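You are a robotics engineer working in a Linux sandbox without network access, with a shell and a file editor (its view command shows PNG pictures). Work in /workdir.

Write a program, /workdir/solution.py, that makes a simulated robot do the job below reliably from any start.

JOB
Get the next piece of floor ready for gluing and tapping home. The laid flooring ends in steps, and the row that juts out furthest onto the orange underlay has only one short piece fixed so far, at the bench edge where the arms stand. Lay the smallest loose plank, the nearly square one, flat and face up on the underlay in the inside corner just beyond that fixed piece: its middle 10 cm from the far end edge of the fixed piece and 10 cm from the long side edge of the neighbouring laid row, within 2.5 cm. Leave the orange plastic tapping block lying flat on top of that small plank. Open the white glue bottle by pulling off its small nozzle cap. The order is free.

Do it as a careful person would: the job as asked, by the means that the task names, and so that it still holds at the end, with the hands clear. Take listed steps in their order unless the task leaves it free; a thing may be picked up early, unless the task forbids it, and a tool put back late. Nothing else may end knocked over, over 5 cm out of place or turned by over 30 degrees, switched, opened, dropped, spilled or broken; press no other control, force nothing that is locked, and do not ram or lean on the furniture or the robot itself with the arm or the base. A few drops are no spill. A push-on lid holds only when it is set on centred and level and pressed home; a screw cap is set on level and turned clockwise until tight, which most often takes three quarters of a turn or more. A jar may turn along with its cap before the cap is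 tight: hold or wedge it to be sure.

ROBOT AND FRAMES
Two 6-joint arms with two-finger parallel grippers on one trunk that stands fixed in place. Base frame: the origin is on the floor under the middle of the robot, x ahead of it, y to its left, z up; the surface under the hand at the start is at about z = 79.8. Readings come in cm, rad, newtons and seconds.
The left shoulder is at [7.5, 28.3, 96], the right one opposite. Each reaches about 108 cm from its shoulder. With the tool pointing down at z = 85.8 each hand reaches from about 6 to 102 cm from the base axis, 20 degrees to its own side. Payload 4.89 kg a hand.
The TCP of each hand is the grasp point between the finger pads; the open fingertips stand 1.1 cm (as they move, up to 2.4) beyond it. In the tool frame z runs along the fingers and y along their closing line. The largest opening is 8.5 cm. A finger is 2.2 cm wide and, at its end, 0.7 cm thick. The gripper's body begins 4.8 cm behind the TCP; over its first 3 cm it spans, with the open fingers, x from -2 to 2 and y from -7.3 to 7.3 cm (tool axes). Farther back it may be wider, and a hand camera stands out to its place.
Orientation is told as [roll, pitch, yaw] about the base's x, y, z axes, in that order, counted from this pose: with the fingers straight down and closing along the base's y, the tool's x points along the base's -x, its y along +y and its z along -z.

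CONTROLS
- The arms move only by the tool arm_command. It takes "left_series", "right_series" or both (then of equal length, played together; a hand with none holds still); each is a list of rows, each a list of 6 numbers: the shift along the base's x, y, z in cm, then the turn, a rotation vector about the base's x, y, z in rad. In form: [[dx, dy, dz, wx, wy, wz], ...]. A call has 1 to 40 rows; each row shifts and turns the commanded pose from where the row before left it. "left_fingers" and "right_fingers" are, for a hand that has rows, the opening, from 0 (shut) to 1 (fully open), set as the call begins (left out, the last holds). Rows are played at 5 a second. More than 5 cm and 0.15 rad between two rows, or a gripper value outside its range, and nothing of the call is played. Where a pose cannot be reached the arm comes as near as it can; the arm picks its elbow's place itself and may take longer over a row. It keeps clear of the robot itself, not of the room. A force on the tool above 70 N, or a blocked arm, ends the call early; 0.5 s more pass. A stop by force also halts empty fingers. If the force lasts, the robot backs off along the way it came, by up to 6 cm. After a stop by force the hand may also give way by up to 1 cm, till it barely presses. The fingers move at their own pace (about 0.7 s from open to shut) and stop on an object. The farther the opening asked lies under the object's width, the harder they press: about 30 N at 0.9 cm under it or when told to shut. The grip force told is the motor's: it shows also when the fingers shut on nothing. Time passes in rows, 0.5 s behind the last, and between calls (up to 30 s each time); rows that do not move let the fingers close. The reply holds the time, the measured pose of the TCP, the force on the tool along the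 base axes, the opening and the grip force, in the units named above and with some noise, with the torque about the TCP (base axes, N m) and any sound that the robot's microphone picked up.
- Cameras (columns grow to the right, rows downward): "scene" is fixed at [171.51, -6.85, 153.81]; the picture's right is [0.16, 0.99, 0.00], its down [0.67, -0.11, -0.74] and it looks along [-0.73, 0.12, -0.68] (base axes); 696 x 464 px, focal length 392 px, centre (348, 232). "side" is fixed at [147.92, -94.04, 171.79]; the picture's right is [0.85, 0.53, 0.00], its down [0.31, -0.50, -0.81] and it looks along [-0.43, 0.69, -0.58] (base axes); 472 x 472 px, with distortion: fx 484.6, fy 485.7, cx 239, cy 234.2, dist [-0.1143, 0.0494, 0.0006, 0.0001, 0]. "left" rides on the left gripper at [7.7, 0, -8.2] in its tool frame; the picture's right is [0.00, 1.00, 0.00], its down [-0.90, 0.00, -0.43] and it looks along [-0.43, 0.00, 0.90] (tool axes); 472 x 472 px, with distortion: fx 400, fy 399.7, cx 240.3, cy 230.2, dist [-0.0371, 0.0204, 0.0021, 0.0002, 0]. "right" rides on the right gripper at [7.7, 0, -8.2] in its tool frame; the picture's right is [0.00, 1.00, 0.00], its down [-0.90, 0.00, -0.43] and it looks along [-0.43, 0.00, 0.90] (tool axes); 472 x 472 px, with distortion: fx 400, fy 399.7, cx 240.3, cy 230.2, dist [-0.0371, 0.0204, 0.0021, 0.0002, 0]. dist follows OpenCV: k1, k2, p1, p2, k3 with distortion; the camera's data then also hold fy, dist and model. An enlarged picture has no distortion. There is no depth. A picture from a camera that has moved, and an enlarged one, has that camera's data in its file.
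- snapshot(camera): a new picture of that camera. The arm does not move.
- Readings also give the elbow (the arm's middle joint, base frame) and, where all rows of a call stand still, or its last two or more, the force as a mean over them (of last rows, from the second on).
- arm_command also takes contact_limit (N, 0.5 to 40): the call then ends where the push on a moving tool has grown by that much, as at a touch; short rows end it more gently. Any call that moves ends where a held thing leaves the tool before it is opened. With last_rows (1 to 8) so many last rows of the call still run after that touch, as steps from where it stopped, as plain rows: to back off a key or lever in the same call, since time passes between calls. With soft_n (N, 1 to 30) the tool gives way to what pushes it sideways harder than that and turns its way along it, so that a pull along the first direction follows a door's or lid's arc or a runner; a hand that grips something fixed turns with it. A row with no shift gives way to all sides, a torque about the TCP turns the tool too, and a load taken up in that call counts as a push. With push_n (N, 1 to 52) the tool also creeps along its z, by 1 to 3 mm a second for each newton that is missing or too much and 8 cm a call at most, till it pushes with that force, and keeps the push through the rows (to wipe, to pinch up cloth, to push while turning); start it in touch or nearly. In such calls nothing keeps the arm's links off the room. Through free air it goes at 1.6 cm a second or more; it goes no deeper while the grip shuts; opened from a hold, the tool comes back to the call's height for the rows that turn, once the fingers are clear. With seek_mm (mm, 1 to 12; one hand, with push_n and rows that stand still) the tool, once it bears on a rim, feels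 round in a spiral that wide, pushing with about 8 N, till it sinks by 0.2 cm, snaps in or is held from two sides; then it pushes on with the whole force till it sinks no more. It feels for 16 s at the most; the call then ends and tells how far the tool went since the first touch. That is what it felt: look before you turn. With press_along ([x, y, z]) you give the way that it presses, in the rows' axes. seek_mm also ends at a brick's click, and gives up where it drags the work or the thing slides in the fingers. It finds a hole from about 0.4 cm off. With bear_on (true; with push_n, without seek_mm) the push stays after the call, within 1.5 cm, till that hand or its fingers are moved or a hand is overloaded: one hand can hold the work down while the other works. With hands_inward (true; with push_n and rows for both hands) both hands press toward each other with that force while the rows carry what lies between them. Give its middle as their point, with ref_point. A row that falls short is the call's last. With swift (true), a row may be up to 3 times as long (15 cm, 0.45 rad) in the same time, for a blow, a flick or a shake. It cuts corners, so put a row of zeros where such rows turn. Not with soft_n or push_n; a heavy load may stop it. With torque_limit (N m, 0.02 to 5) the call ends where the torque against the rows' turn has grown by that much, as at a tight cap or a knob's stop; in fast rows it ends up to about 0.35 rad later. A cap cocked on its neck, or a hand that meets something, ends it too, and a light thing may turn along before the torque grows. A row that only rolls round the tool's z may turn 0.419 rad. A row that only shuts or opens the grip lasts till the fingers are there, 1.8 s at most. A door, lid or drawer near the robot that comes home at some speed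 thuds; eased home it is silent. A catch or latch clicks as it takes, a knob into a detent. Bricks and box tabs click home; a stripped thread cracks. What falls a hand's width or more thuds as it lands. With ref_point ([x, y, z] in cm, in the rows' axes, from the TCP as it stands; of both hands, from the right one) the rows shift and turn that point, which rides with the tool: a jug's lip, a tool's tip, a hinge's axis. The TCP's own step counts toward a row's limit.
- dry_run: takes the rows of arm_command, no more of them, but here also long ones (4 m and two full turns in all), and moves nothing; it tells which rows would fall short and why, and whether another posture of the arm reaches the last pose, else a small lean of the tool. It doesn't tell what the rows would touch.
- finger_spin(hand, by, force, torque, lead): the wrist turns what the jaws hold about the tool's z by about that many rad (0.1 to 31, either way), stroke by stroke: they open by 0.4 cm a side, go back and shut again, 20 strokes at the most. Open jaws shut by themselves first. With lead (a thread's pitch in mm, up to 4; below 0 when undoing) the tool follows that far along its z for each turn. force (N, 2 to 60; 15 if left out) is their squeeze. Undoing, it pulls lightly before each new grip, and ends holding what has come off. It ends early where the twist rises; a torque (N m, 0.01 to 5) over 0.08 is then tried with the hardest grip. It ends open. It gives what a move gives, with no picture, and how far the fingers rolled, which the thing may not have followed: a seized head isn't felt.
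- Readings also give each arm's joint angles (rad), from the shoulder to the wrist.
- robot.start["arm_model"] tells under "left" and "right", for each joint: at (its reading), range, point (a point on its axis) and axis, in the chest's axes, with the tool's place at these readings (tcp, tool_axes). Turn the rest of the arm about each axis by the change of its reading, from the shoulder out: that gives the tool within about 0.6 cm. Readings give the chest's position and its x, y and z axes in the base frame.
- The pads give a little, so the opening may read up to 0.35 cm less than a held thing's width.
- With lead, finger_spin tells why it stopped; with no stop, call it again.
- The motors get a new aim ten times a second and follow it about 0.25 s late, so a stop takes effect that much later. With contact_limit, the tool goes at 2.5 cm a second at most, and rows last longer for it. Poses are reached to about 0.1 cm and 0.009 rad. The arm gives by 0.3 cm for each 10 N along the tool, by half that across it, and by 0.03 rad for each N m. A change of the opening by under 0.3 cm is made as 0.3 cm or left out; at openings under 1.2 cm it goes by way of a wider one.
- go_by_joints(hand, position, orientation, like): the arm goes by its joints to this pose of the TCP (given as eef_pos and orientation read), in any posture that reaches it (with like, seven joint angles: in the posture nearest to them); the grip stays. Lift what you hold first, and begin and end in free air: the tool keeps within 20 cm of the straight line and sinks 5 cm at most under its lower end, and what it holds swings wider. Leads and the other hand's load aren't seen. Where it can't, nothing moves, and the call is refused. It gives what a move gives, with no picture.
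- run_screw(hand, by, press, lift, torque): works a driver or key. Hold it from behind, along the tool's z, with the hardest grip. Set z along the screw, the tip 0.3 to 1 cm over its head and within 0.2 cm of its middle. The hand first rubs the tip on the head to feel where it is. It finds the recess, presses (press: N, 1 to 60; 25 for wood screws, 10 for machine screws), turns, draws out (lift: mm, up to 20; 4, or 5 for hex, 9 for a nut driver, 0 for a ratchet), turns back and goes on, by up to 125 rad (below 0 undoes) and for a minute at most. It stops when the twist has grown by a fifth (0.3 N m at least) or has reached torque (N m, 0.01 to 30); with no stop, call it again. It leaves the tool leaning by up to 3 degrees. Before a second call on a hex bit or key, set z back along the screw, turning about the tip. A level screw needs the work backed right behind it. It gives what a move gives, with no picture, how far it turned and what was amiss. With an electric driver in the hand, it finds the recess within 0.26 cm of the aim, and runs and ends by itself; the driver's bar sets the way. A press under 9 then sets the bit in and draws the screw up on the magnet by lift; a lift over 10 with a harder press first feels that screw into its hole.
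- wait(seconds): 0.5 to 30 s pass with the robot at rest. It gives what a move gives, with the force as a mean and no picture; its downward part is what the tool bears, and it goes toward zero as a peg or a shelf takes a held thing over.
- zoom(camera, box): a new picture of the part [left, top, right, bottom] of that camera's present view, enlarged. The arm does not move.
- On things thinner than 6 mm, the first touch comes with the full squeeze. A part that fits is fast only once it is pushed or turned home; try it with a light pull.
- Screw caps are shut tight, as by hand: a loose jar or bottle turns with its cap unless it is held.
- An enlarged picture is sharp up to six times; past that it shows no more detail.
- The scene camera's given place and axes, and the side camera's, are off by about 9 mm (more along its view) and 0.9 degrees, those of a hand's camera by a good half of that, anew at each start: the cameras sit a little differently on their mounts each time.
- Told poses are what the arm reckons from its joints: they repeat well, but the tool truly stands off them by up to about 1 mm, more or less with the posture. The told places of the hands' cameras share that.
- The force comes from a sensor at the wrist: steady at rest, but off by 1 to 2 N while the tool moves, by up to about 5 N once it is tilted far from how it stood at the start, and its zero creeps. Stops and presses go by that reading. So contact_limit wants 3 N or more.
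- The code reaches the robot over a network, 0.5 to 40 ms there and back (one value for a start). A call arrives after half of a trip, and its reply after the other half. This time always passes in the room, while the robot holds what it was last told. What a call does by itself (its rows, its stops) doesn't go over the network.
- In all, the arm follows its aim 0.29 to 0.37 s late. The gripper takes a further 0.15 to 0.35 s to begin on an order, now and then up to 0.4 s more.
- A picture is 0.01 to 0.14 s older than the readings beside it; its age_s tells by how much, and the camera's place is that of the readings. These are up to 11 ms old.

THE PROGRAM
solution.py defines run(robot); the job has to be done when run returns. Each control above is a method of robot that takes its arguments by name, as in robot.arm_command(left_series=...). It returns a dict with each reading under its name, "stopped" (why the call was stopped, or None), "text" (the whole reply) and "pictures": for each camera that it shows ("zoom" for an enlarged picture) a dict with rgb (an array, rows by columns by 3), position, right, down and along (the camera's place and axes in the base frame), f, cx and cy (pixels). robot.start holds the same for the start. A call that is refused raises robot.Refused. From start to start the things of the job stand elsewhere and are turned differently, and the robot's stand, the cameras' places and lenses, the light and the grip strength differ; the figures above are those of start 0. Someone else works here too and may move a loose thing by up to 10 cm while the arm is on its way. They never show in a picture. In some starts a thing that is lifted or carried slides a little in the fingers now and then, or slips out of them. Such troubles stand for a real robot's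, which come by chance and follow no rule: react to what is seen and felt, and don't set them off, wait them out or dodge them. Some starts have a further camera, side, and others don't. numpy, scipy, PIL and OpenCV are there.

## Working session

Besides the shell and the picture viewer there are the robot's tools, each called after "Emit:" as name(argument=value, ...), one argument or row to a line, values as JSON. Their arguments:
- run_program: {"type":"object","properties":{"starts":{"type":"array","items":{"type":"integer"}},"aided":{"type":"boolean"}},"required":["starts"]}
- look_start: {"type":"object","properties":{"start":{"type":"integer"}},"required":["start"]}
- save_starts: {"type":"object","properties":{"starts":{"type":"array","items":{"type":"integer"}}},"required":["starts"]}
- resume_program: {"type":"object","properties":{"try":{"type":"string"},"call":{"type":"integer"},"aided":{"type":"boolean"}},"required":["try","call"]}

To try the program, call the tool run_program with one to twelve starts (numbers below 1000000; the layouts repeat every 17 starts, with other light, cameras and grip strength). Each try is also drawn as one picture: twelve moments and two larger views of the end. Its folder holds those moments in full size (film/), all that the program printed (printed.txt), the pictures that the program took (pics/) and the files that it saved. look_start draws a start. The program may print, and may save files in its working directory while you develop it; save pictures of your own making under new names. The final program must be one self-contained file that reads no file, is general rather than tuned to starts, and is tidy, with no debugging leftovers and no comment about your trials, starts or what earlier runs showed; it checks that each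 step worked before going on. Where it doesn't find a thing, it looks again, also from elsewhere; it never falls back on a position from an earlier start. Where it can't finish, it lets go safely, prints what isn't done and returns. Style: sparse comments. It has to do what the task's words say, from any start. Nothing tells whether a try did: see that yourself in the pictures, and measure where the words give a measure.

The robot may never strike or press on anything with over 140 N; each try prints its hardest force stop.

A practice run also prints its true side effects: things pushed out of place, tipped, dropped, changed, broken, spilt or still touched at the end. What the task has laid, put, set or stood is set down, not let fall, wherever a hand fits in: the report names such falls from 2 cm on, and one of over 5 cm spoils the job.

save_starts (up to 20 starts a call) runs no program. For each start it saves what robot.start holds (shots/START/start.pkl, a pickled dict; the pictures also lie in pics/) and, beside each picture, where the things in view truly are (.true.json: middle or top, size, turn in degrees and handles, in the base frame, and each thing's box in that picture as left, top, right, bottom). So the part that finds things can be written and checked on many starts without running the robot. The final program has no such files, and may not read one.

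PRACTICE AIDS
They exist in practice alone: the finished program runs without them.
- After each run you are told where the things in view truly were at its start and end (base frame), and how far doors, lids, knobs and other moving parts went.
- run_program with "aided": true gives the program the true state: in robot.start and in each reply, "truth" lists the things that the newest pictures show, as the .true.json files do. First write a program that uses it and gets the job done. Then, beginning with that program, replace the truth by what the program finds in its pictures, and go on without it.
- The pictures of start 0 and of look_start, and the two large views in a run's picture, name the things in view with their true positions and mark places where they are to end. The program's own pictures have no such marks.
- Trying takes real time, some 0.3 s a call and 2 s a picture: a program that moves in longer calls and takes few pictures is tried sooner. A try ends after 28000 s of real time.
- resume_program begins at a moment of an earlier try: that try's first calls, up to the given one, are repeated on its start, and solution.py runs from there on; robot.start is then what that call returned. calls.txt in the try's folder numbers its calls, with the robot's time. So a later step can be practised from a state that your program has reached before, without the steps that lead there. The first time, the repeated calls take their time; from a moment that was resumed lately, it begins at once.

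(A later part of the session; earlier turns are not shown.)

View /workdir/w/ov0.png

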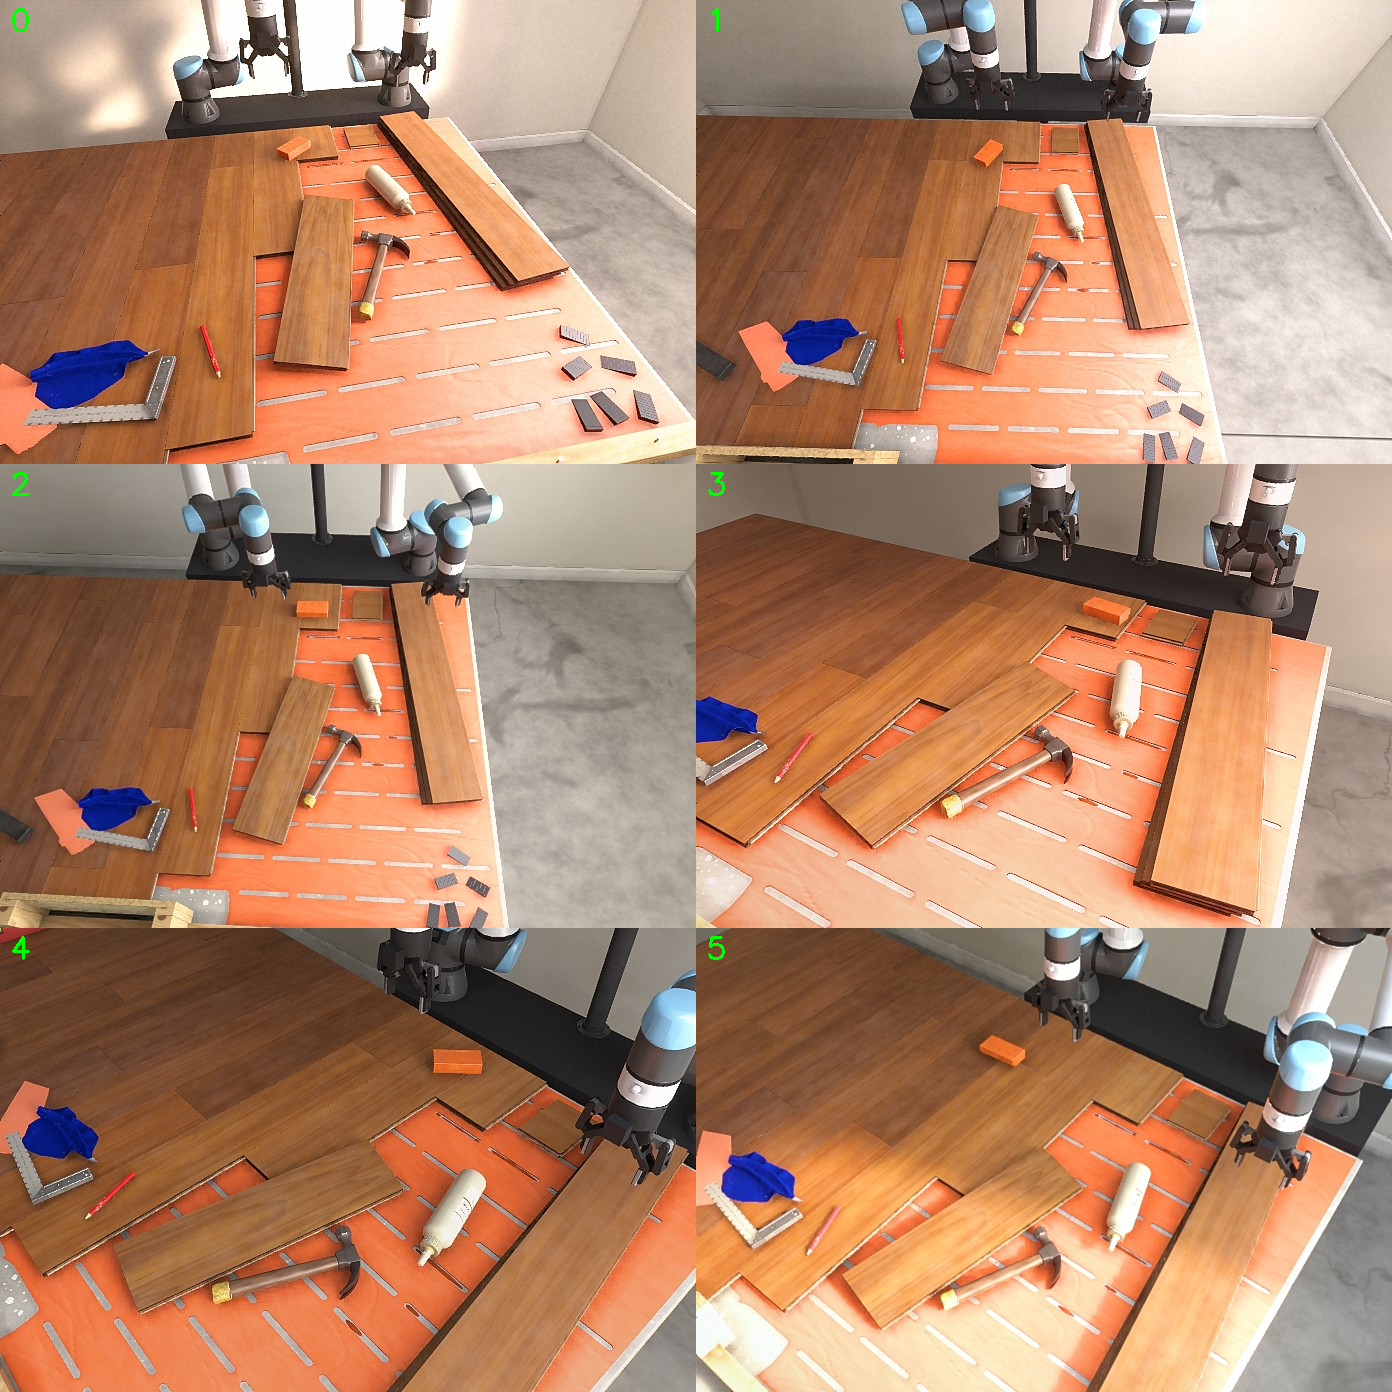

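View /workdir/w/ov1.png

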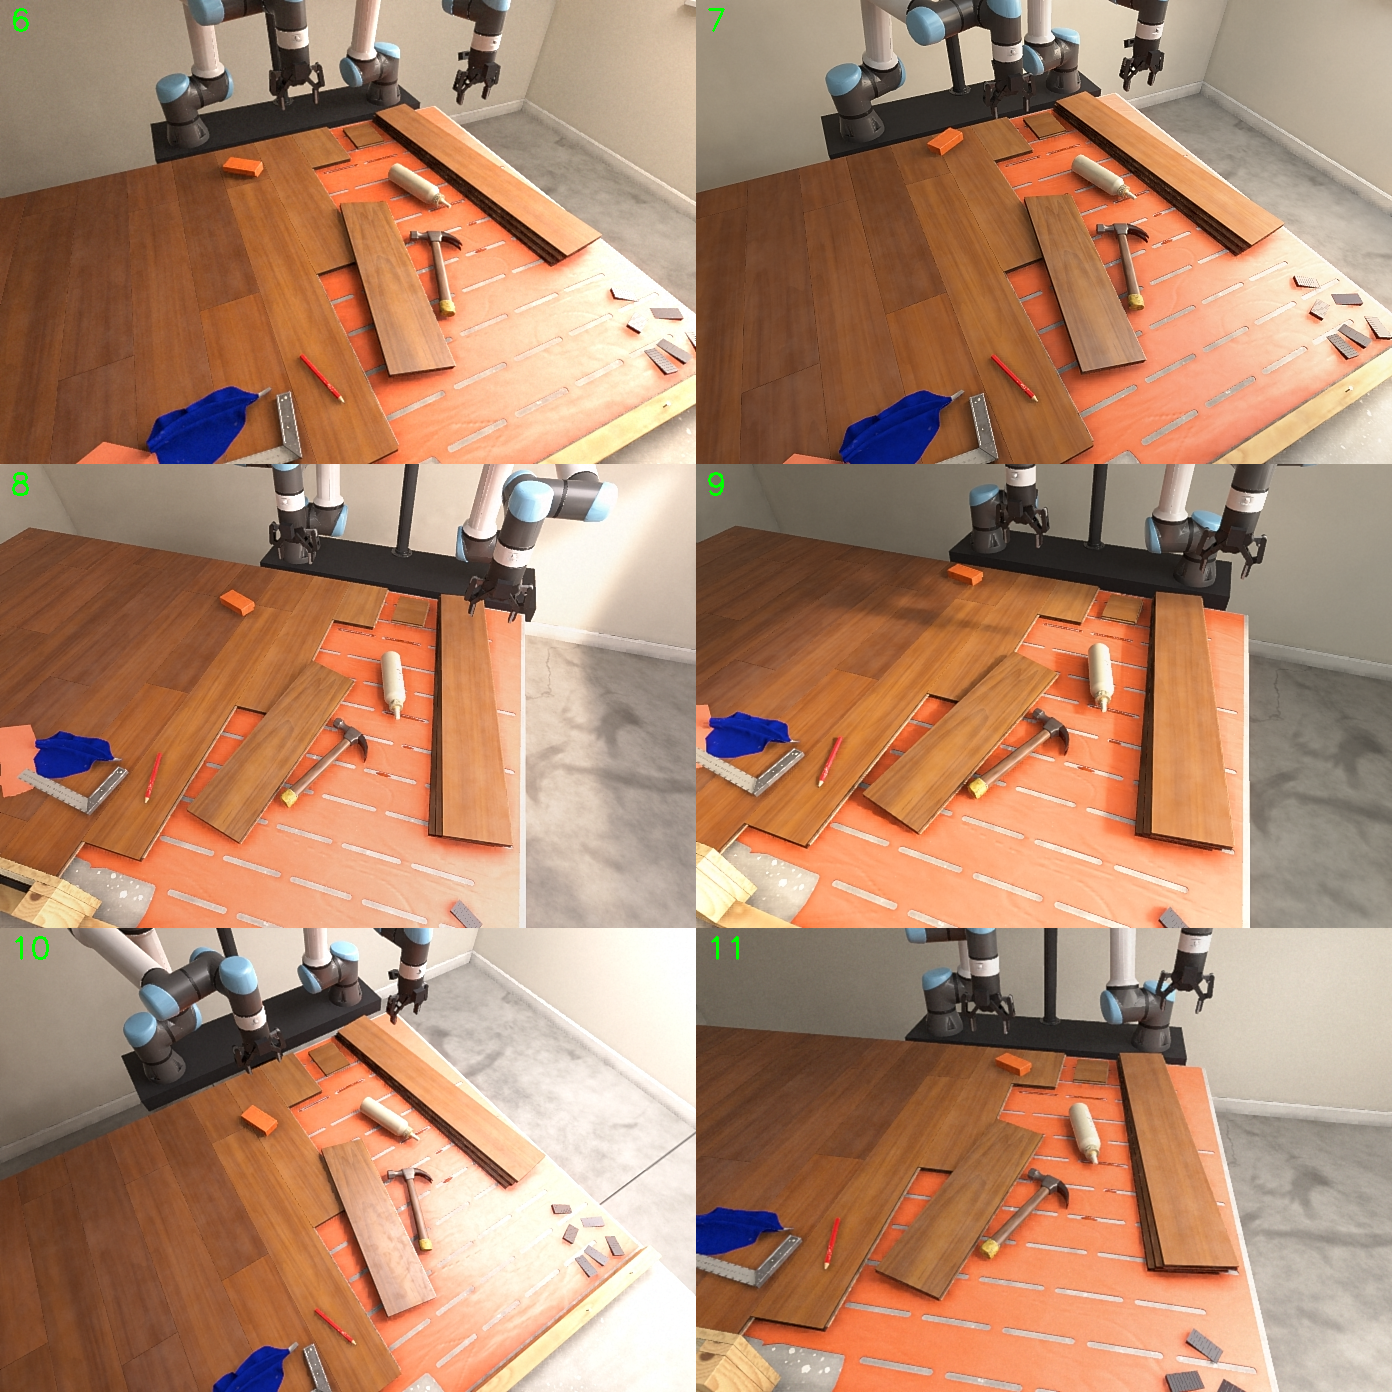

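View /workdir/w/ov2.png

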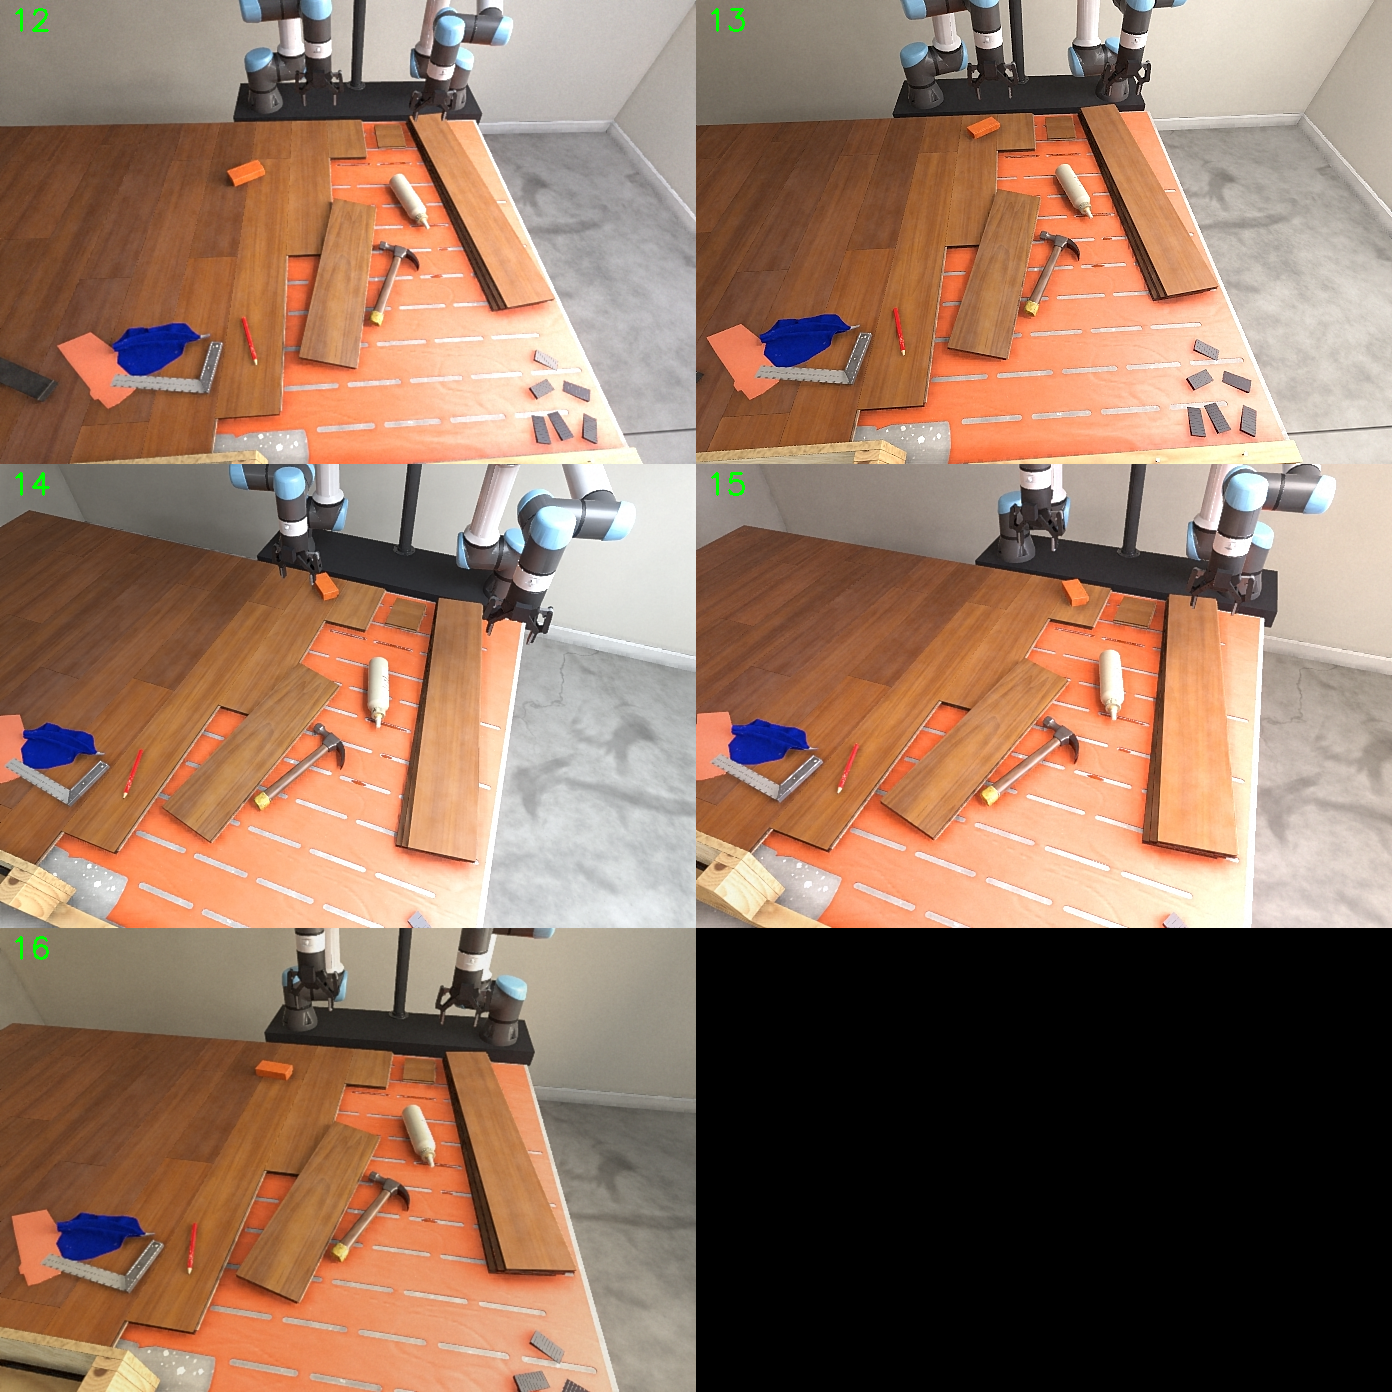

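```bash
cd /workdir; cat > w/base.py <<'E'
import numpy as np, cv2, pickle
from scipy.spatial.transform import Rotation as Rot

R_DOWN = np.diag([-1.0, 1.0, -1.0])

def ori(yaw=0.0, pitch=0.0, roll=0.0):
    return Rot.from_euler('xyz', [roll, pitch, yaw]).as_matrix() @ R_DOWN

class Bot:
    def __init__(s, robot):
        s.r = robot; s.last = robot.start; s.n = 0
    def pos(s, h): return np.array(s.last[h + '_eef_pos'], float)
    def rot(s, h): return Rot.from_euler('xyz', s.last[h + '_orientation']).as_matrix() @ R_DOWN
    def force(s, h): return np.array(s.last[h + '_ft_force'], float)
    def rows(s, h, p, R, step=4.0, turn=0.12):
        d = np.array(p, float) - s.pos(h)
        w = Rot.from_matrix(R @ s.rot(h).T).as_rotvec() if R is not None else np.zeros(3)
        n = int(max(1, np.ceil(np.linalg.norm(d) / step), np.ceil(np.linalg.norm(w) / turn)))
        return [list(map(float, np.r_[d, w] / n))] * n
    def cmd(s, **kw):
        s.last = s.r.arm_command(**kw)
        if s.last['stopped']: print('STOP', s.last['stopped'])
        return s.last
    def move(s, h, p, R=None, step=4.0, fingers=None, **kw):
        rows = s.rows(h, p, R, step)
        if fingers is not None: kw[h + '_fingers'] = fingers
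        for i in range(0, len(rows), 40):
            s.cmd(**{h + '_series': rows[i:i + 40]}, **kw)
        print(h, 'want', np.round(p, 2), 'got', s.pos(h), s.last[h + '_orientation'], 'F', s.force(h), 'open', s.last[h + '_opening'], s.last[h+'_finger_force'], 't', s.last['t'])
        return s.last
    def grip(s, h, f, n=1):
        s.cmd(**{h + '_series': [[0] * 6] * n, h + '_fingers': f})
        print(h, 'grip', f, s.last[h + '_opening'], s.last[h + '_finger_force'], s.force(h))
    def snap(s, cam, name=None):
        p = s.r.snapshot(camera=cam)
        pic = p['pictures'][cam]
        if name:
            cv2.imwrite(name + '.png', pic['rgb'][:, :, ::-1]); pickle.dump(p, open(name + '.pkl', 'wb'))
        return pic
    def zoom(s, cam, box, name=None):
        p = s.r.zoom(camera=cam, box=box)
        pic = p['pictures']['zoom']
        if name:
            cv2.imwrite(name + '.png', pic['rgb'][:, :, ::-1]); pickle.dump(p, open(name + '.pkl', 'wb'))
        return pic
E
cat w/base.py > solution.py; cat >> solution.py <<'E'

def run(robot):
    b = Bot(robot)
    print(robot.start['truth'])
    r = b.move('left', [38, 21, 105], ori(0))
    print(r['text']); print(r.keys(), r['pictures'].keys())
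    b.snap('left', 'a_plank')
    b.move('left', [30, 21, 93], ori(0))
    b.snap('left', 'a_plank2')
    b.move('left', [50, 15, 115], ori(0))
    b.snap('left', 'a_over')
    b.move('left', [75, 23, 100], ori(0.3))
    b.snap('left', 'a_bottle')
    b.move('left', [84, 25.6, 90], ori(0.3))
    b.snap('left', 'a_cap')
    z = b.zoom('left', [160, 120, 320, 280], 'a_capz')
    print({k: (v if k != 'rgb' else v.shape) for k, v in z.items()})
    b.move('left', [60, 45, 110], ori(0))
    z = b.zoom('scene', [300, 100, 440, 230], 'a_scenez')
    print({k: (v if k != 'rgb' else v.shape) for k, v in z.items()})
    b.zoom('side', [90, 140, 290, 260], 'a_sidez')
E
```

```text
(no output)
```

Emit:
run_program(
  starts=[0],
  aided=true,
)

```text
start 0: the program ran to its end; ended at 12 s after 14 calls; force stops 0; side effects: none; picture: runs/002_start0/film.png
truly, at the start (base frame, cm): short plank middle [35.3, 21.3, 79.0], turned 180.0 degrees; next row top [94.8, 4.0, 78.3], turned -90.0 degrees; tapping block middle [42.6, -5.3, 81.3], turned -137.0 degrees; floor glue bottle middle [75.0, 22.8, 81.3], turned -73.0 degrees; full plank middle [70.5, 44.2, 82.0], turned -82.0 degrees; full plank middle [70.1, 43.3, 80.5], turned -83.0 degrees; full plank middle [69.7, 42.4, 79.0], turned -83.0 degrees; nozzle cap middle [85.7, 26.1, 81.3], turned -73.0 degrees
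truly, at the end (base frame, cm): short plank middle [35.3, 21.3, 79.0], turned 180.0 degrees; next row top [94.8, 4.0, 78.3], turned -90.0 degrees; tapping block middle [42.6, -5.3, 81.3], turned -137.0 degrees; floor glue bottle middle [75.0, 22.8, 81.3], turned -73.0 degrees; full plank middle [70.5, 44.2, 82.0], turned -82.0 degrees; full plank middle [70.1, 43.3, 80.5], turned -83.0 degrees; full plank middle [69.7, 42.4, 79.0], turned -83.0 degrees; nozzle cap middle [85.7, 26.1, 81.3], turned -73.0 degrees
e': 'nozzle cap', 'centre': [85.7, 26.1, 81.3], 'size': [1.7, 1.7, 2.7], 'yaw': -73.0, 'tilt': 90, 'foot_top_z': [80.3, 82.3]}]
left want [ 38  21 105] got [ 37.85  20.95 105.  ] [0.002, -0.001, 0.0] F [ 0.1 -0.4  0.1] open 8.51 0.1 t 1.7
t: 1.7
left_eef_pos: [37.85, 20.95, 105.0]
left_orientation: [0.002, -0.001, 0.0]
left_ft_force: [0.1, -0.4, 0.1]
left_wrist_torque: [0.07, 0.04, 0.0]
left_opening: 8.51
left_finger_force: 0.1
left_joint angles: [0.227, -0.304, 0.0, 2.065, 1.761, 1.573, 0.227]
left_elbow: [-6.59, 44.2, 136.5]
right_eef_pos: [55.17, -10.0, 113.06]
right_orientation: [0.0, 0.0, 0.0]
right_ft_force: [-0.4, 0.2, 0.0]
right_wrist_torque: [-0.05, -0.05, 0.0]
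right_opening: 8.51
right_finger_force: 0.0
right_joint angles: [0.347, 0.187, 0.0, 1.396, 1.585, 1.571, 0.346]
right_elbow: [13.2, -38.69, 137.81]
left joints allow a turn about the tool's z of: [3.142, -2.793]
chest position: [-0.02, -0.0, 96.0]
chest axes: [[1.0, 0.0, 0.0001], [0.0, 1.0, 0.0], [-0.0001, 0.0, 1.0]]
dict_keys(['stopped', 'text', 't', 'left_eef_pos', 'left_orientation', 'left_ft_force', 'left_wrist_torque', 'left_opening', 'left_finger_force', 'left_joint angles', 'left_elbow', 'right_eef_pos', 'right_orientation', 'right_ft_force', 'right_wrist_torque', 'right_opening', 'right_finger_force', 'right_joint angles', 'right_elbow', "left joints allow a turn about the tool's z of", 'chest position', 'chest axes', 'truth', 'pictures']) dict_keys([])
left want [30 21 93] got [30.13 21.03 93.04] [0.0, 0.0, 0.0] F [ 0.1 -0.2  0.1] open 8.51 0.1 t 3.3
left want [ 50  15 115] got [ 49.95  15.03 114.93] [0.0, 0.0, 0.0] F [-0.2 -0.2 -0.5] open 8.51 0.1 t 5.6
left want [ 75  23 100] got [ 75.    23.07 100.  ] [-0.004, 0.007, 0.302] F [-0.2 -0.3 -0.1] open 8.51 0.1 t 8.0
left want [84.  25.6 90. ] got [84.01 25.55 89.95] [0.003, 0.0, 0.301] F [ 0.  -0.2 -0.3] open 8.51 0.0 t 9.6
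{'position': array([76.82, 23.22, 98.06]), 'right': array([-0.2967,  0.955 ,  0.0024]), 'down': array([0.8615, 0.2665, 0.4322]), 'along': array([ 0.4121,  0.1304, -0.9018]), 'f': 1173.6, 'cx': 236.9, 'cy': 325.6, 'age_s': 0.045, 'rgb': (472, 472, 3)}
left want [ 60  45 110] got [ 60.    44.95 109.95] [-0.005, -0.01, -0.004] F [-0.1 -0.2  0. ] open 8.51 0.0 t 12.4
{'position': array([171.51,  -6.85, 153.81]), 'right': array([0.1637, 0.9865, 0.    ]), 'down': array([ 0.6662, -0.1105, -0.7376]), 'along': array([-0.7276,  0.1207, -0.6753]), 'f': 1397.9, 'cx': 269.5, 'cy': 471.1, 'age_s': 0.096, 'rgb': (464, 696, 3)}
```

```bash
cd /workdir; ls . runs/002_start0 runs/002_start0/*/; cat runs/002_start0/calls.txt
```

```text
.:
pics
runs
shots
solution.py
start0
w

runs/002_start0:
a_bottle.pkl
a_bottle.png
a_cap.pkl
a_cap.png
a_capz.pkl
a_capz.png
a_over.pkl
a_over.png
a_plank.pkl
a_plank.png
a_plank2.pkl
a_plank2.png
a_scenez.pkl
a_scenez.png
a_sidez.pkl
a_sidez.png
calls.txt
film
film.png
pics
printed.txt
solution.py

runs/002_start0/film/:
00_0s.png
01_0s.png
02_6s.png
03_6s.png
04_6s.png
05_6s.png
06_12s.png
07_12s.png
08_12s.png
09_12s.png
10_12s.png
11_12s.png

runs/002_start0/pics/:
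000_left.json
000_left.png
000_right.json
000_right.png
000_scene.json
000_scene.png
000_side.json
000_side.png
002_left.json
002_left.png
004_left.json
004_left.png
007_left.json
007_left.png
009_left.json
009_left.png
011_left.json
011_left.png
012_zoom.json
012_zoom.png
015_zoom.json
015_zoom.png
016_zoom.json
016_zoom.png
1 1.7 s arm_command
2 1.8 s snapshot
3 3.3 s arm_command
4 3.3 s snapshot
5 5.6 s arm_command
6 5.6 s snapshot
7 8.0 s arm_command
8 8.0 s snapshot
9 9.6 s arm_command
10 9.6 s snapshot
11 9.6 s zoom
12 12.4 s arm_command
13 12.4 s zoom
14 12.4 s zoom
```

```bash
cd /workdir; cat > w/tile.py <<'E'
import sys, cv2, numpy as np
out=sys.argv[1]; n=int(sys.argv[2]); sz=int(sys.argv[3])
ims=[]
for f in sys.argv[4:]:
    im=cv2.imread(f); s=sz/max(im.shape[:2])
    im=cv2.resize(im,None,fx=s,fy=s,interpolation=cv2.INTER_CUBIC if s>1 else cv2.INTER_AREA)
    cv2.putText(im,f[-34:],(4,14),0,0.45,(0,255,0),1)
    ims.append(im)
H=max(i.shape[0] for i in ims); W=max(i.shape[1] for i in ims)
ims=[cv2.copyMakeBorder(i,0,H-i.shape[0],0,W-i.shape[1],0) for i in ims]
while len(ims)%n: ims.append(ims[0]*0)
cv2.imwrite(out,np.vstack([np.hstack(ims[i:i+n]) for i in range(0,len(ims),n)]))
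E
cd runs/002_start0; python3 ../../w/tile.py ../../w/t.png 3 500 a_plank.png a_plank2.png a_over.png a_bottle.png a_cap.png a_capz.png;  python3 ../../w/tile.py ../../w/t2.png 2 700 a_scenez.png a_sidez.png
```

```text
(no output)
```

View /workdir/w/t.png

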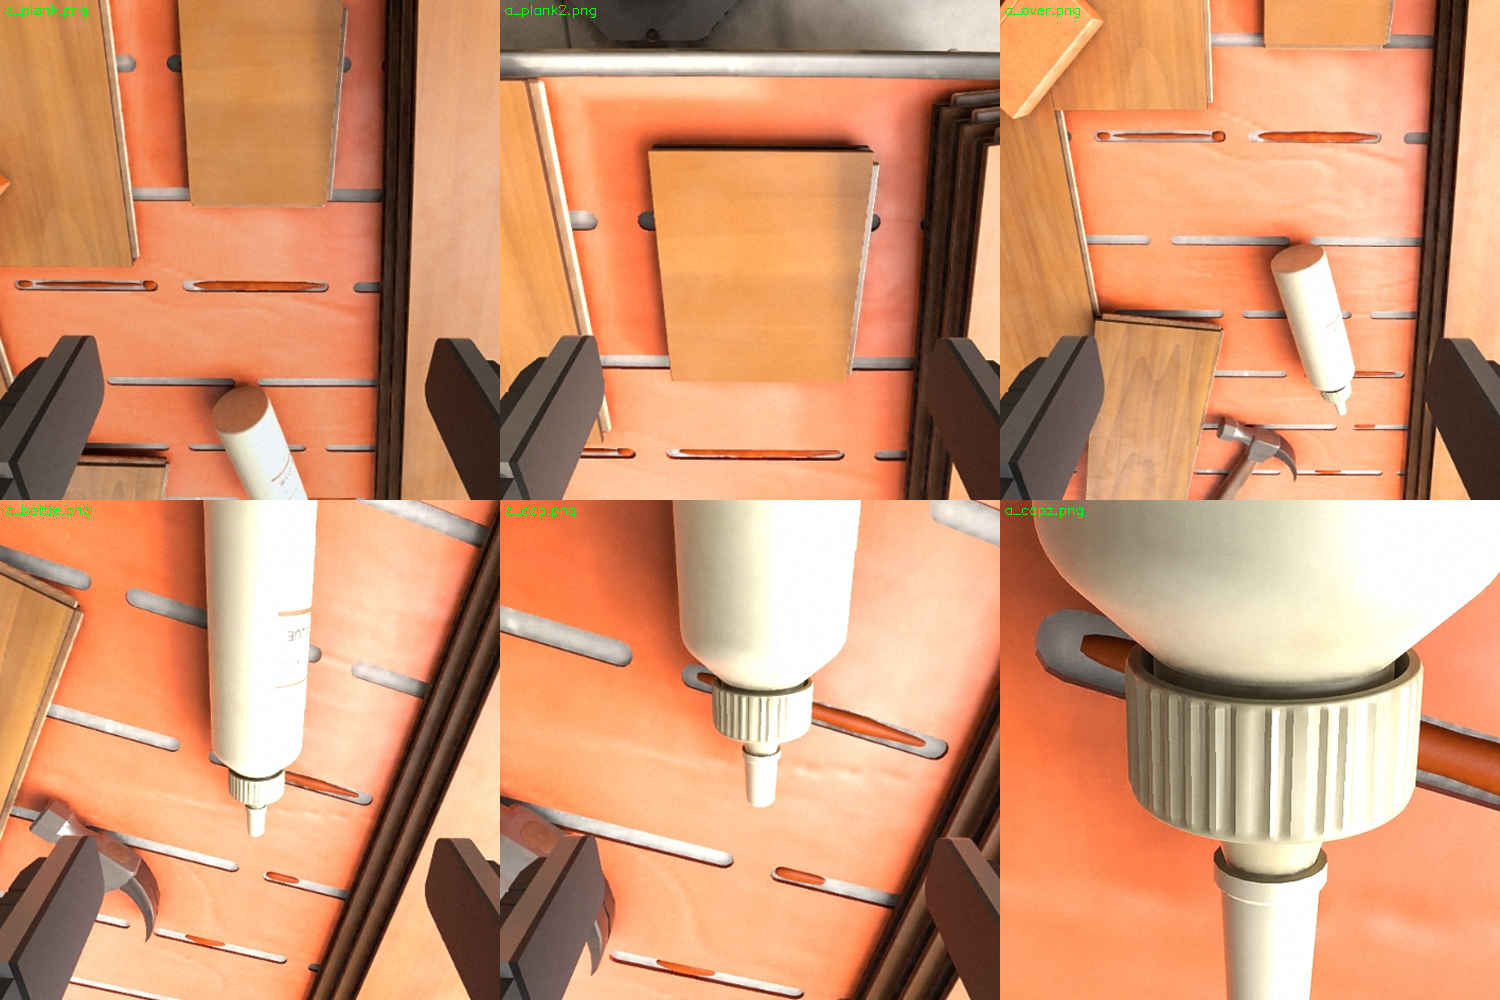

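View /workdir/w/t2.png

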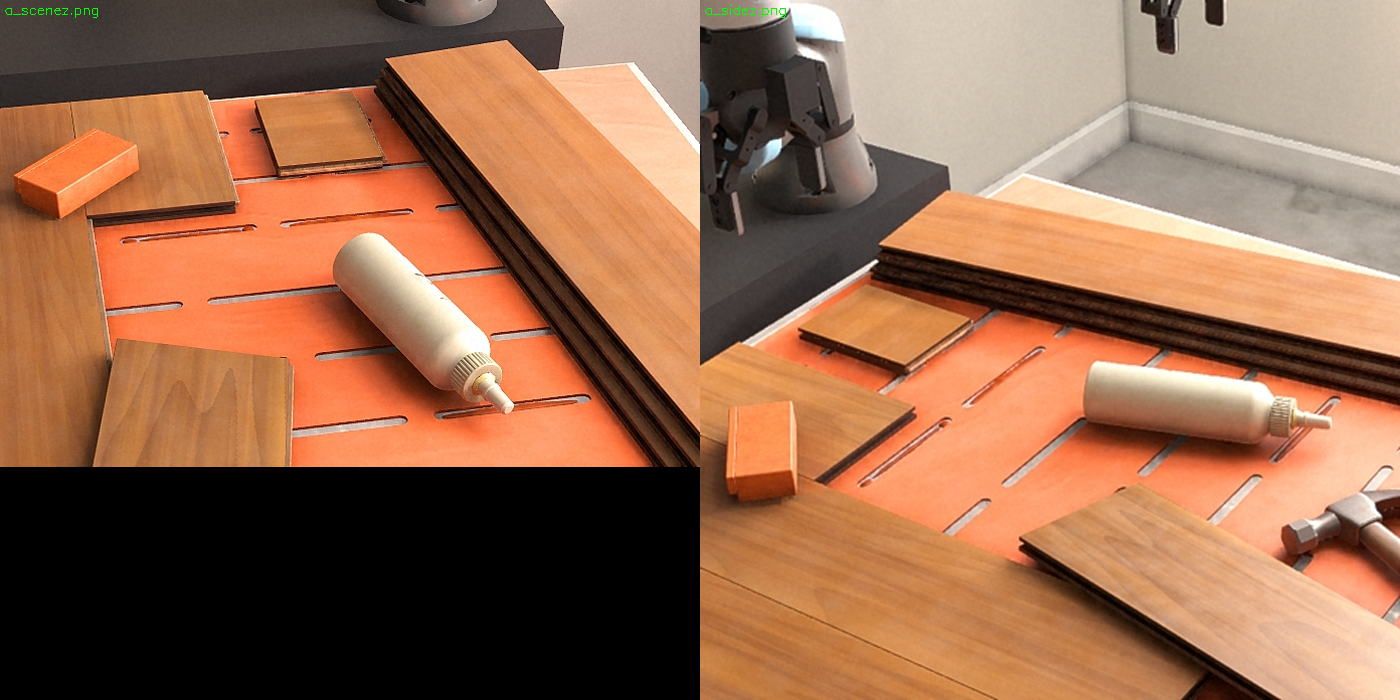

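```bash
cd /workdir; cat > w/vis.py <<'E'
import numpy as np, cv2, pickle
def project(pic, P):
    P = np.asarray(P, float)
    d = P - np.asarray(pic['position'])
    z = d @ np.asarray(pic['along'])
    z = np.where(z > 1e-3, z, np.nan)
    x = d @ np.asarray(pic['right']) / z; y = d @ np.asarray(pic['down']) / z
    if 'dist' in pic:
        k1, k2, p1, p2, k3 = pic['dist']; r2 = x*x + y*y
        g = 1 + k1*r2 + k2*r2**2 + k3*r2**3
        x, y = x*g + 2*p1*x*y + p2*(r2 + 2*x*x), y*g + p1*(r2 + 2*y*y) + 2*p2*x*y
    return np.stack([pic['cx'] + pic['f']*x, pic['cy'] + pic.get('fy', pic['f'])*y], -1)
def ortho(pic, z, x0, x1, y0, y1, res, grid=False):
    X, Y = np.meshgrid(np.arange(x0, x1, res), np.arange(y0, y1, res), indexing='ij')
    uv = np.nan_to_num(project(pic, np.stack([X, Y, X*0+z], -1)), nan=-9).astype(np.float32)
    im = cv2.remap(pic['rgb'], uv[..., 0]-.5, uv[..., 1]-.5, cv2.INTER_CUBIC)
    if grid:
        for x in np.arange(np.ceil(x0/grid)*grid, x1, grid):
            r=int((x-x0)/res); im[r, ::4]=(0,0,255); cv2.putText(im,'%g'%x,(0,r),0,.4,(0,0,255),1)
        for y in np.arange(np.ceil(y0/grid)*grid, y1, grid):
            c=int((y-y0)/res); im[::4, c]=(0,0,255); cv2.putText(im,'%g'%y,(c,10),0,.4,(0,0,255),1)
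    return im
def load(f):
    p = pickle.load(open(f, 'rb'))['pictures']; return list(p.values())[0]
E
python3 -c "
import sys; sys.path.insert(0,'w')
from vis import *
d='runs/002_start0/'
a=ortho(load(d+'a_plank2.pkl'),79.8,20,55,5,35,.05,5)
b=ortho(load(d+'a_over.pkl'),79.8,30,100,-20,40,.1,5)
c=ortho(load(d+'a_cap.pkl'),81.3,74,91.5,18,33,.025,1)
cv2.imwrite('w/t.png',np.hstack([a,b,c])[:,:,::-1])
"
```

```text
(no output)
```

View /workdir/w/t.png

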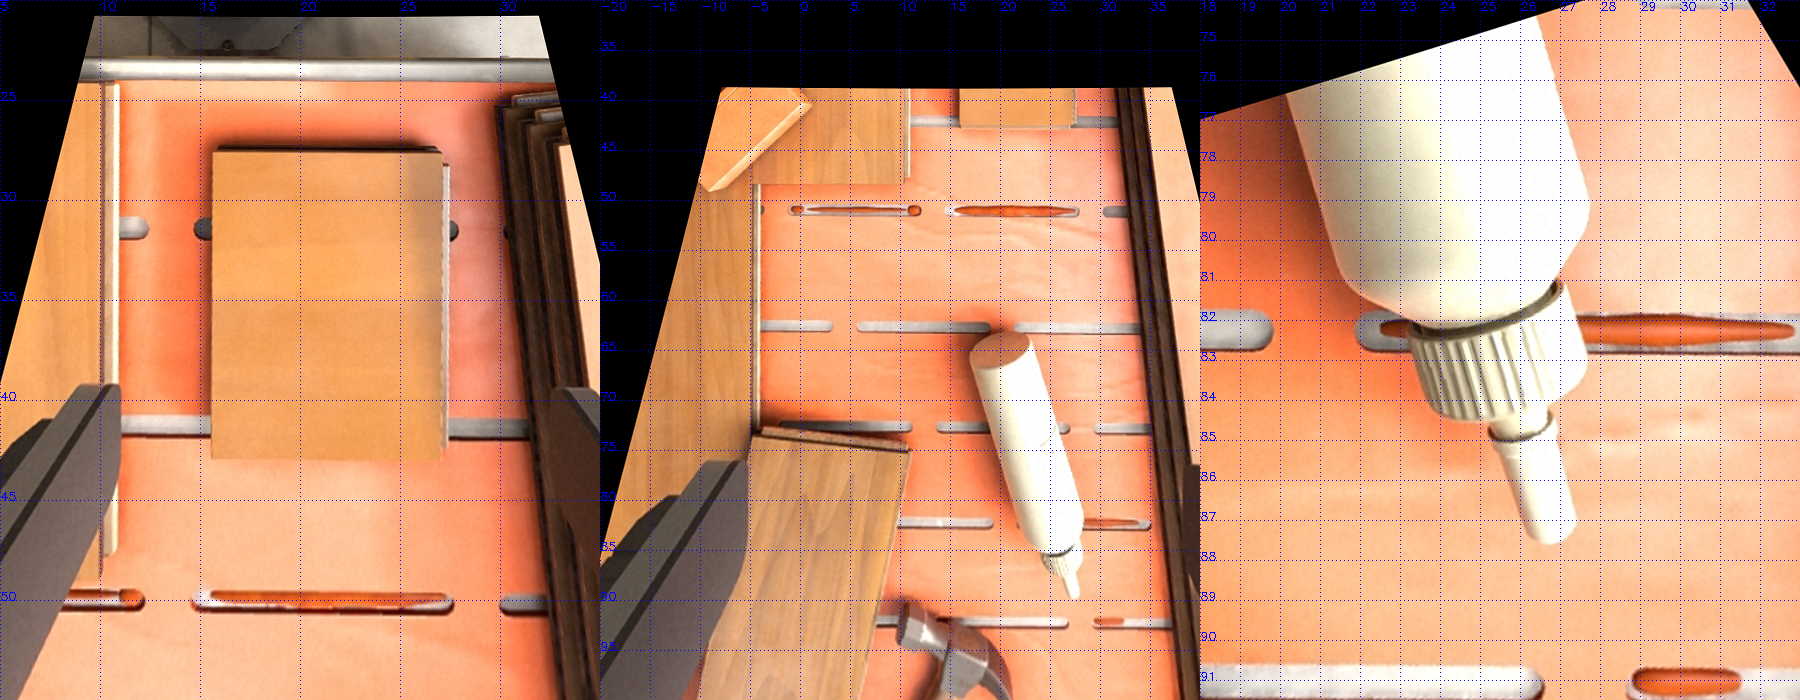

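```bash
cd /workdir; cat >> w/base.py <<'E'
    def both(s, pl, Rl, pr, Rr, step=4.0, turn=0.12, dry=False, **kw):
        D = {}
        n = 1
        for h, p, R in (('left', pl, Rl), ('right', pr, Rr)):
            d = np.array(p, float) - s.pos(h)
            w = Rot.from_matrix(R @ s.rot(h).T).as_rotvec() if R is not None else np.zeros(3)
            n = int(max(n, np.ceil(np.linalg.norm(d) / step), np.ceil(np.linalg.norm(w) / turn)))
            D[h] = np.r_[d, w]
        rows = {h + '_series': [list(map(float, D[h] / n))] * n for h in D}
        if dry:
            print(s.r.dry_run(**rows)['text']); return
        s.cmd(**rows, **kw); s.show()
    def show(s):
        for h in ('left', 'right'):
            print('  ', h, s.pos(h), s.last[h + '_orientation'], 'F', s.force(h), 'T', s.last[h+'_wrist_torque'], 'open', s.last[h + '_opening'], s.last[h+'_finger_force'], 't', s.last['t'])
        extra = [l for l in s.last['text'].split('\n') if not l.startswith(('left', 'right', 't:', 'chest'))]
        if extra: print('  ', extra)
    def truth(s, name, cam='scene'):
        t = s.r.snapshot(camera=cam)['truth']
        for x in t:
            if x['name'] == name: print('TRUTH', x); return x
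def tilted(yaw, tilt):
    return Rot.from_euler('z', yaw).as_matrix() @ ori(0, -tilt)
E
cat w/base.py > solution.py; cat >> solution.py <<'E'

def run(robot):
    b = Bot(robot)
    t = np.radians(12)
    Rl, Rr = tilted(0, t), tilted(np.pi - 0.001, t)
    b.move('left', [25, 21.3, 95], Rl, fingers=0.7)
    b.move('right', [55, 5, 100], ori(1.6), fingers=0.7)
    b.move('right', [46, 21.3, 95], Rr)
    b.both([24.8, 21.3, 84], Rl, [45.8, 21.3, 84], Rr)
    b.move('right', [45.8, 21.3, 77], None, step=1, contact_limit=4)
    b.show()
    zr = b.pos('right')[2]
    b.move('right', [45.8, 21.3, zr + 0.4], None)
    b.move('left', [25.3, 21.3, 77], None, step=1, contact_limit=4)
    b.show()
    zl = b.pos('left')[2]
    b.move('left', [25.3, 21.3, zl + 0.4], None)
    b.zoom('side', [70, 90, 270, 260], 'b0')
    z = [[0] * 6]
    b.cmd(left_series=z * 8, right_series=z * 8, hands_inward=True, push_n=12); b.show()
    b.truth('short plank')
    b.zoom('side', [70, 90, 270, 260], 'b1')
    up = [[0, 0, 0.5, 0, 0, 0]] * 5
    b.cmd(left_series=up, right_series=up, hands_inward=True, push_n=12); b.show()
    b.truth('short plank')
    b.last = robot.wait(seconds=2); b.show()
    b.zoom('side', [70, 90, 270, 260], 'b2')
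    b.snap('left', 'b2l'); b.snap('right', 'b2r')
    go = [[24.5 / 20, -16.3 / 20, 0, 0, 0, 0]] * 20
    b.cmd(left_series=go, right_series=go, hands_inward=True, push_n=12); b.show()
    b.truth('short plank')
    b.zoom('side', [70, 90, 270, 260], 'b3')
    dn = [[0, 0, -0.5, 0, 0, 0]] * 5
    b.cmd(left_series=dn, right_series=dn, hands_inward=True, push_n=12); b.show()
    b.truth('short plank')
    b.zoom('side', [70, 90, 270, 260], 'b4')
    b.cmd(left_series=[[-0.3, 0, 0, 0, 0, 0]], right_series=[[0.6, 0, 0, 0, 0, 0]]); b.show()
    b.cmd(left_series=[[0, 0, 2, 0, 0, 0]] * 5, right_series=[[0, 0, 2, 0, 0, 0]] * 5); b.show()
    b.truth('short plank')
E
```

```text
(no output)
```

Emit:
run_program(
  starts=[0],
  aided=true,
)

```text
start 0: the program ran to its end; ended at 32 s after 27 calls; force stops 0; side effects: none; picture: runs/003_start0/film.png
truly, at the start (base frame, cm): short plank middle [35.3, 21.3, 79.0], turned 180.0 degrees; next row top [94.8, 4.0, 78.3], turned -90.0 degrees; tapping block middle [42.6, -5.3, 81.3], turned -137.0 degrees; floor glue bottle middle [75.0, 22.8, 81.3], turned -73.0 degrees; full plank middle [70.5, 44.2, 82.0], turned -82.0 degrees; full plank middle [70.1, 43.3, 80.5], turned -83.0 degrees; full plank middle [69.7, 42.4, 79.0], turned -83.0 degrees; nozzle cap middle [85.7, 26.1, 81.3], turned -73.0 degrees
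truly, at the end (base frame, cm): short plank middle [34.5, 21.3, 79.0], turned 180.0 degrees; next row top [94.8, 4.0, 78.3], turned -90.0 degrees; tapping block middle [42.6, -5.3, 81.3], turned -137.0 degrees; floor glue bottle middle [75.0, 22.8, 81.3], turned -73.0 degrees; nozzle cap middle [85.7, 26.1, 81.3], turned -73.0 degrees; claw hammer middle [105.9, 11.2, 79.7], turned 155.0 degrees; full plank middle [69.7, 42.4, 79.0], turned -83.0 degrees; cut plank middle [101.0, -2.2, 80.0], turned -102.0 degrees; full plank middle [70.1, 43.3, 80.5], turned -83.0 degrees; full plank middle [70.5, 44.2, 82.0], turned -82.0 degrees
[-0.002, -0.209, 3.136] F [-0.2  0.6 -0.3] T [-0.11, -0.01, -0.01] open 5.91 0.1 t 14.8
left want [25.3  21.3  84.79] got [25.32 21.3  84.81] [0.0, -0.208, -0.004] F [ 0.3 -0.3 -0.7] open 5.91 0.1 t 15.7
   left [27.77 21.29 84.3 ] [0.0, -0.208, -0.005] F [-0.2 -0.2 -0.5] T [0.04, -0.03, 0.01] open 5.91 0.1 t 18.0
   right [43.33 21.27 81.28] [-0.002, -0.209, 3.136] F [ 0.5  0.  -0.2] T [0.0, 0.02, -0.03] open 5.91 0.2 t 18.0
TRUTH {'name': 'short plank', 'centre': [34.6, 21.3, 79.0], 'size': [15.5, 11.7, 1.5], 'yaw': 180.0, 'tilt': 0, 'foot_top_z': [78.3, 79.8]}
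   left [29.26 21.3  86.47] [0.0, -0.208, -0.005] F [ 0.1 -0.2 -0.9] T [0.05, 0.03, -0.01] open 5.91 0.0 t 19.8
   right [41.83 21.29 84.01] [-0.002, -0.209, 3.136] F [ 0.4  0.5 -0.5] T [-0.08, 0.09, -0.02] open 5.91 0.1 t 19.8
TRUTH {'name': 'short plank', 'centre': [34.5, 21.3, 79.0], 'size': [15.5, 11.7, 1.5], 'yaw': 180.0, 'tilt': 0, 'foot_top_z': [78.3, 79.8]}
   left [29.25 21.3  86.47] [0.0, -0.208, -0.005] F [ 0.  -0.3 -0.6] T [0.06, 0.05, -0.02] open 5.91 0.1 t 22.3
   right [41.84 21.28 84.02] [-0.002, -0.209, 3.136] F [ 0.4  0.5 -0.4] T [-0.07, 0.07, -0.01] open 5.91 0.1 t 22.3
   left [56.64  4.9  85.93] [0.0, -0.211, -0.003] F [-2.1  0.3 -0.5] T [-0.04, -0.19, -0.03] open 5.91 0.1 t 27.1
   right [63.24  4.86 84.68] [-0.003, -0.217, 3.136] F [ 2.6  0.1 -0.5] T [-0.02, 0.29, 0.02] open 5.91 0.1 t 27.1
TRUTH {'name': 'short plank', 'centre': [34.5, 21.3, 79.0], 'size': [15.5, 11.7, 1.5], 'yaw': 180.0, 'tilt': 0, 'foot_top_z': [78.3, 79.8]}
   left [56.86  4.85 83.48] [0.0, -0.235, -0.007] F [-9.7 -1.2  1.5] T [0.07, -0.93, -0.02] open 5.91 0.0 t 28.8
   right [62.97  4.78 82.23] [-0.002, -0.236, 3.135] F [ 9.9  1.  -1.5] T [-0.02, 0.97, -0.03] open 5.91 0.1 t 28.8
TRUTH {'name': 'short plank', 'centre': [34.5, 21.3, 79.0], 'size': [15.5, 11.7, 1.5], 'yaw': 180.0, 'tilt': 0, 'foot_top_z': [78.3, 79.8]}
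   left [56.79  4.87 83.35] [0.0, -0.213, -0.005] F [-1.1 -1.1  0.2] T [0.14, -0.08, -0.02] open 5.91 0.2 t 29.8
   right [63.39  4.92 82.23] [-0.001, -0.214, 3.136] F [ 1.2  0.5 -0.8] T [-0.07, 0.12, -0.03] open 5.91 0.0 t 29.8
   left [56.77  4.86 93.32] [0.0, -0.213, -0.005] F [-1.5  0.1  0.2] T [0.01, -0.17, -0.04] open 5.91 0.0 t 31.5
   right [63.39  4.85 92.2 ] [-0.002, -0.213, 3.136] F [ 2.2  0.2 -1.9] T [-0.05, 0.23, 0.0] open 5.91 0.1 t 31.5
TRUTH {'name': 'short plank', 'centre': [34.5, 21.3, 79.0], 'size': [15.5, 11.7, 1.5], 'yaw': 180.0, 'tilt': 0, 'foot_top_z': [78.3, 79.8]}
```

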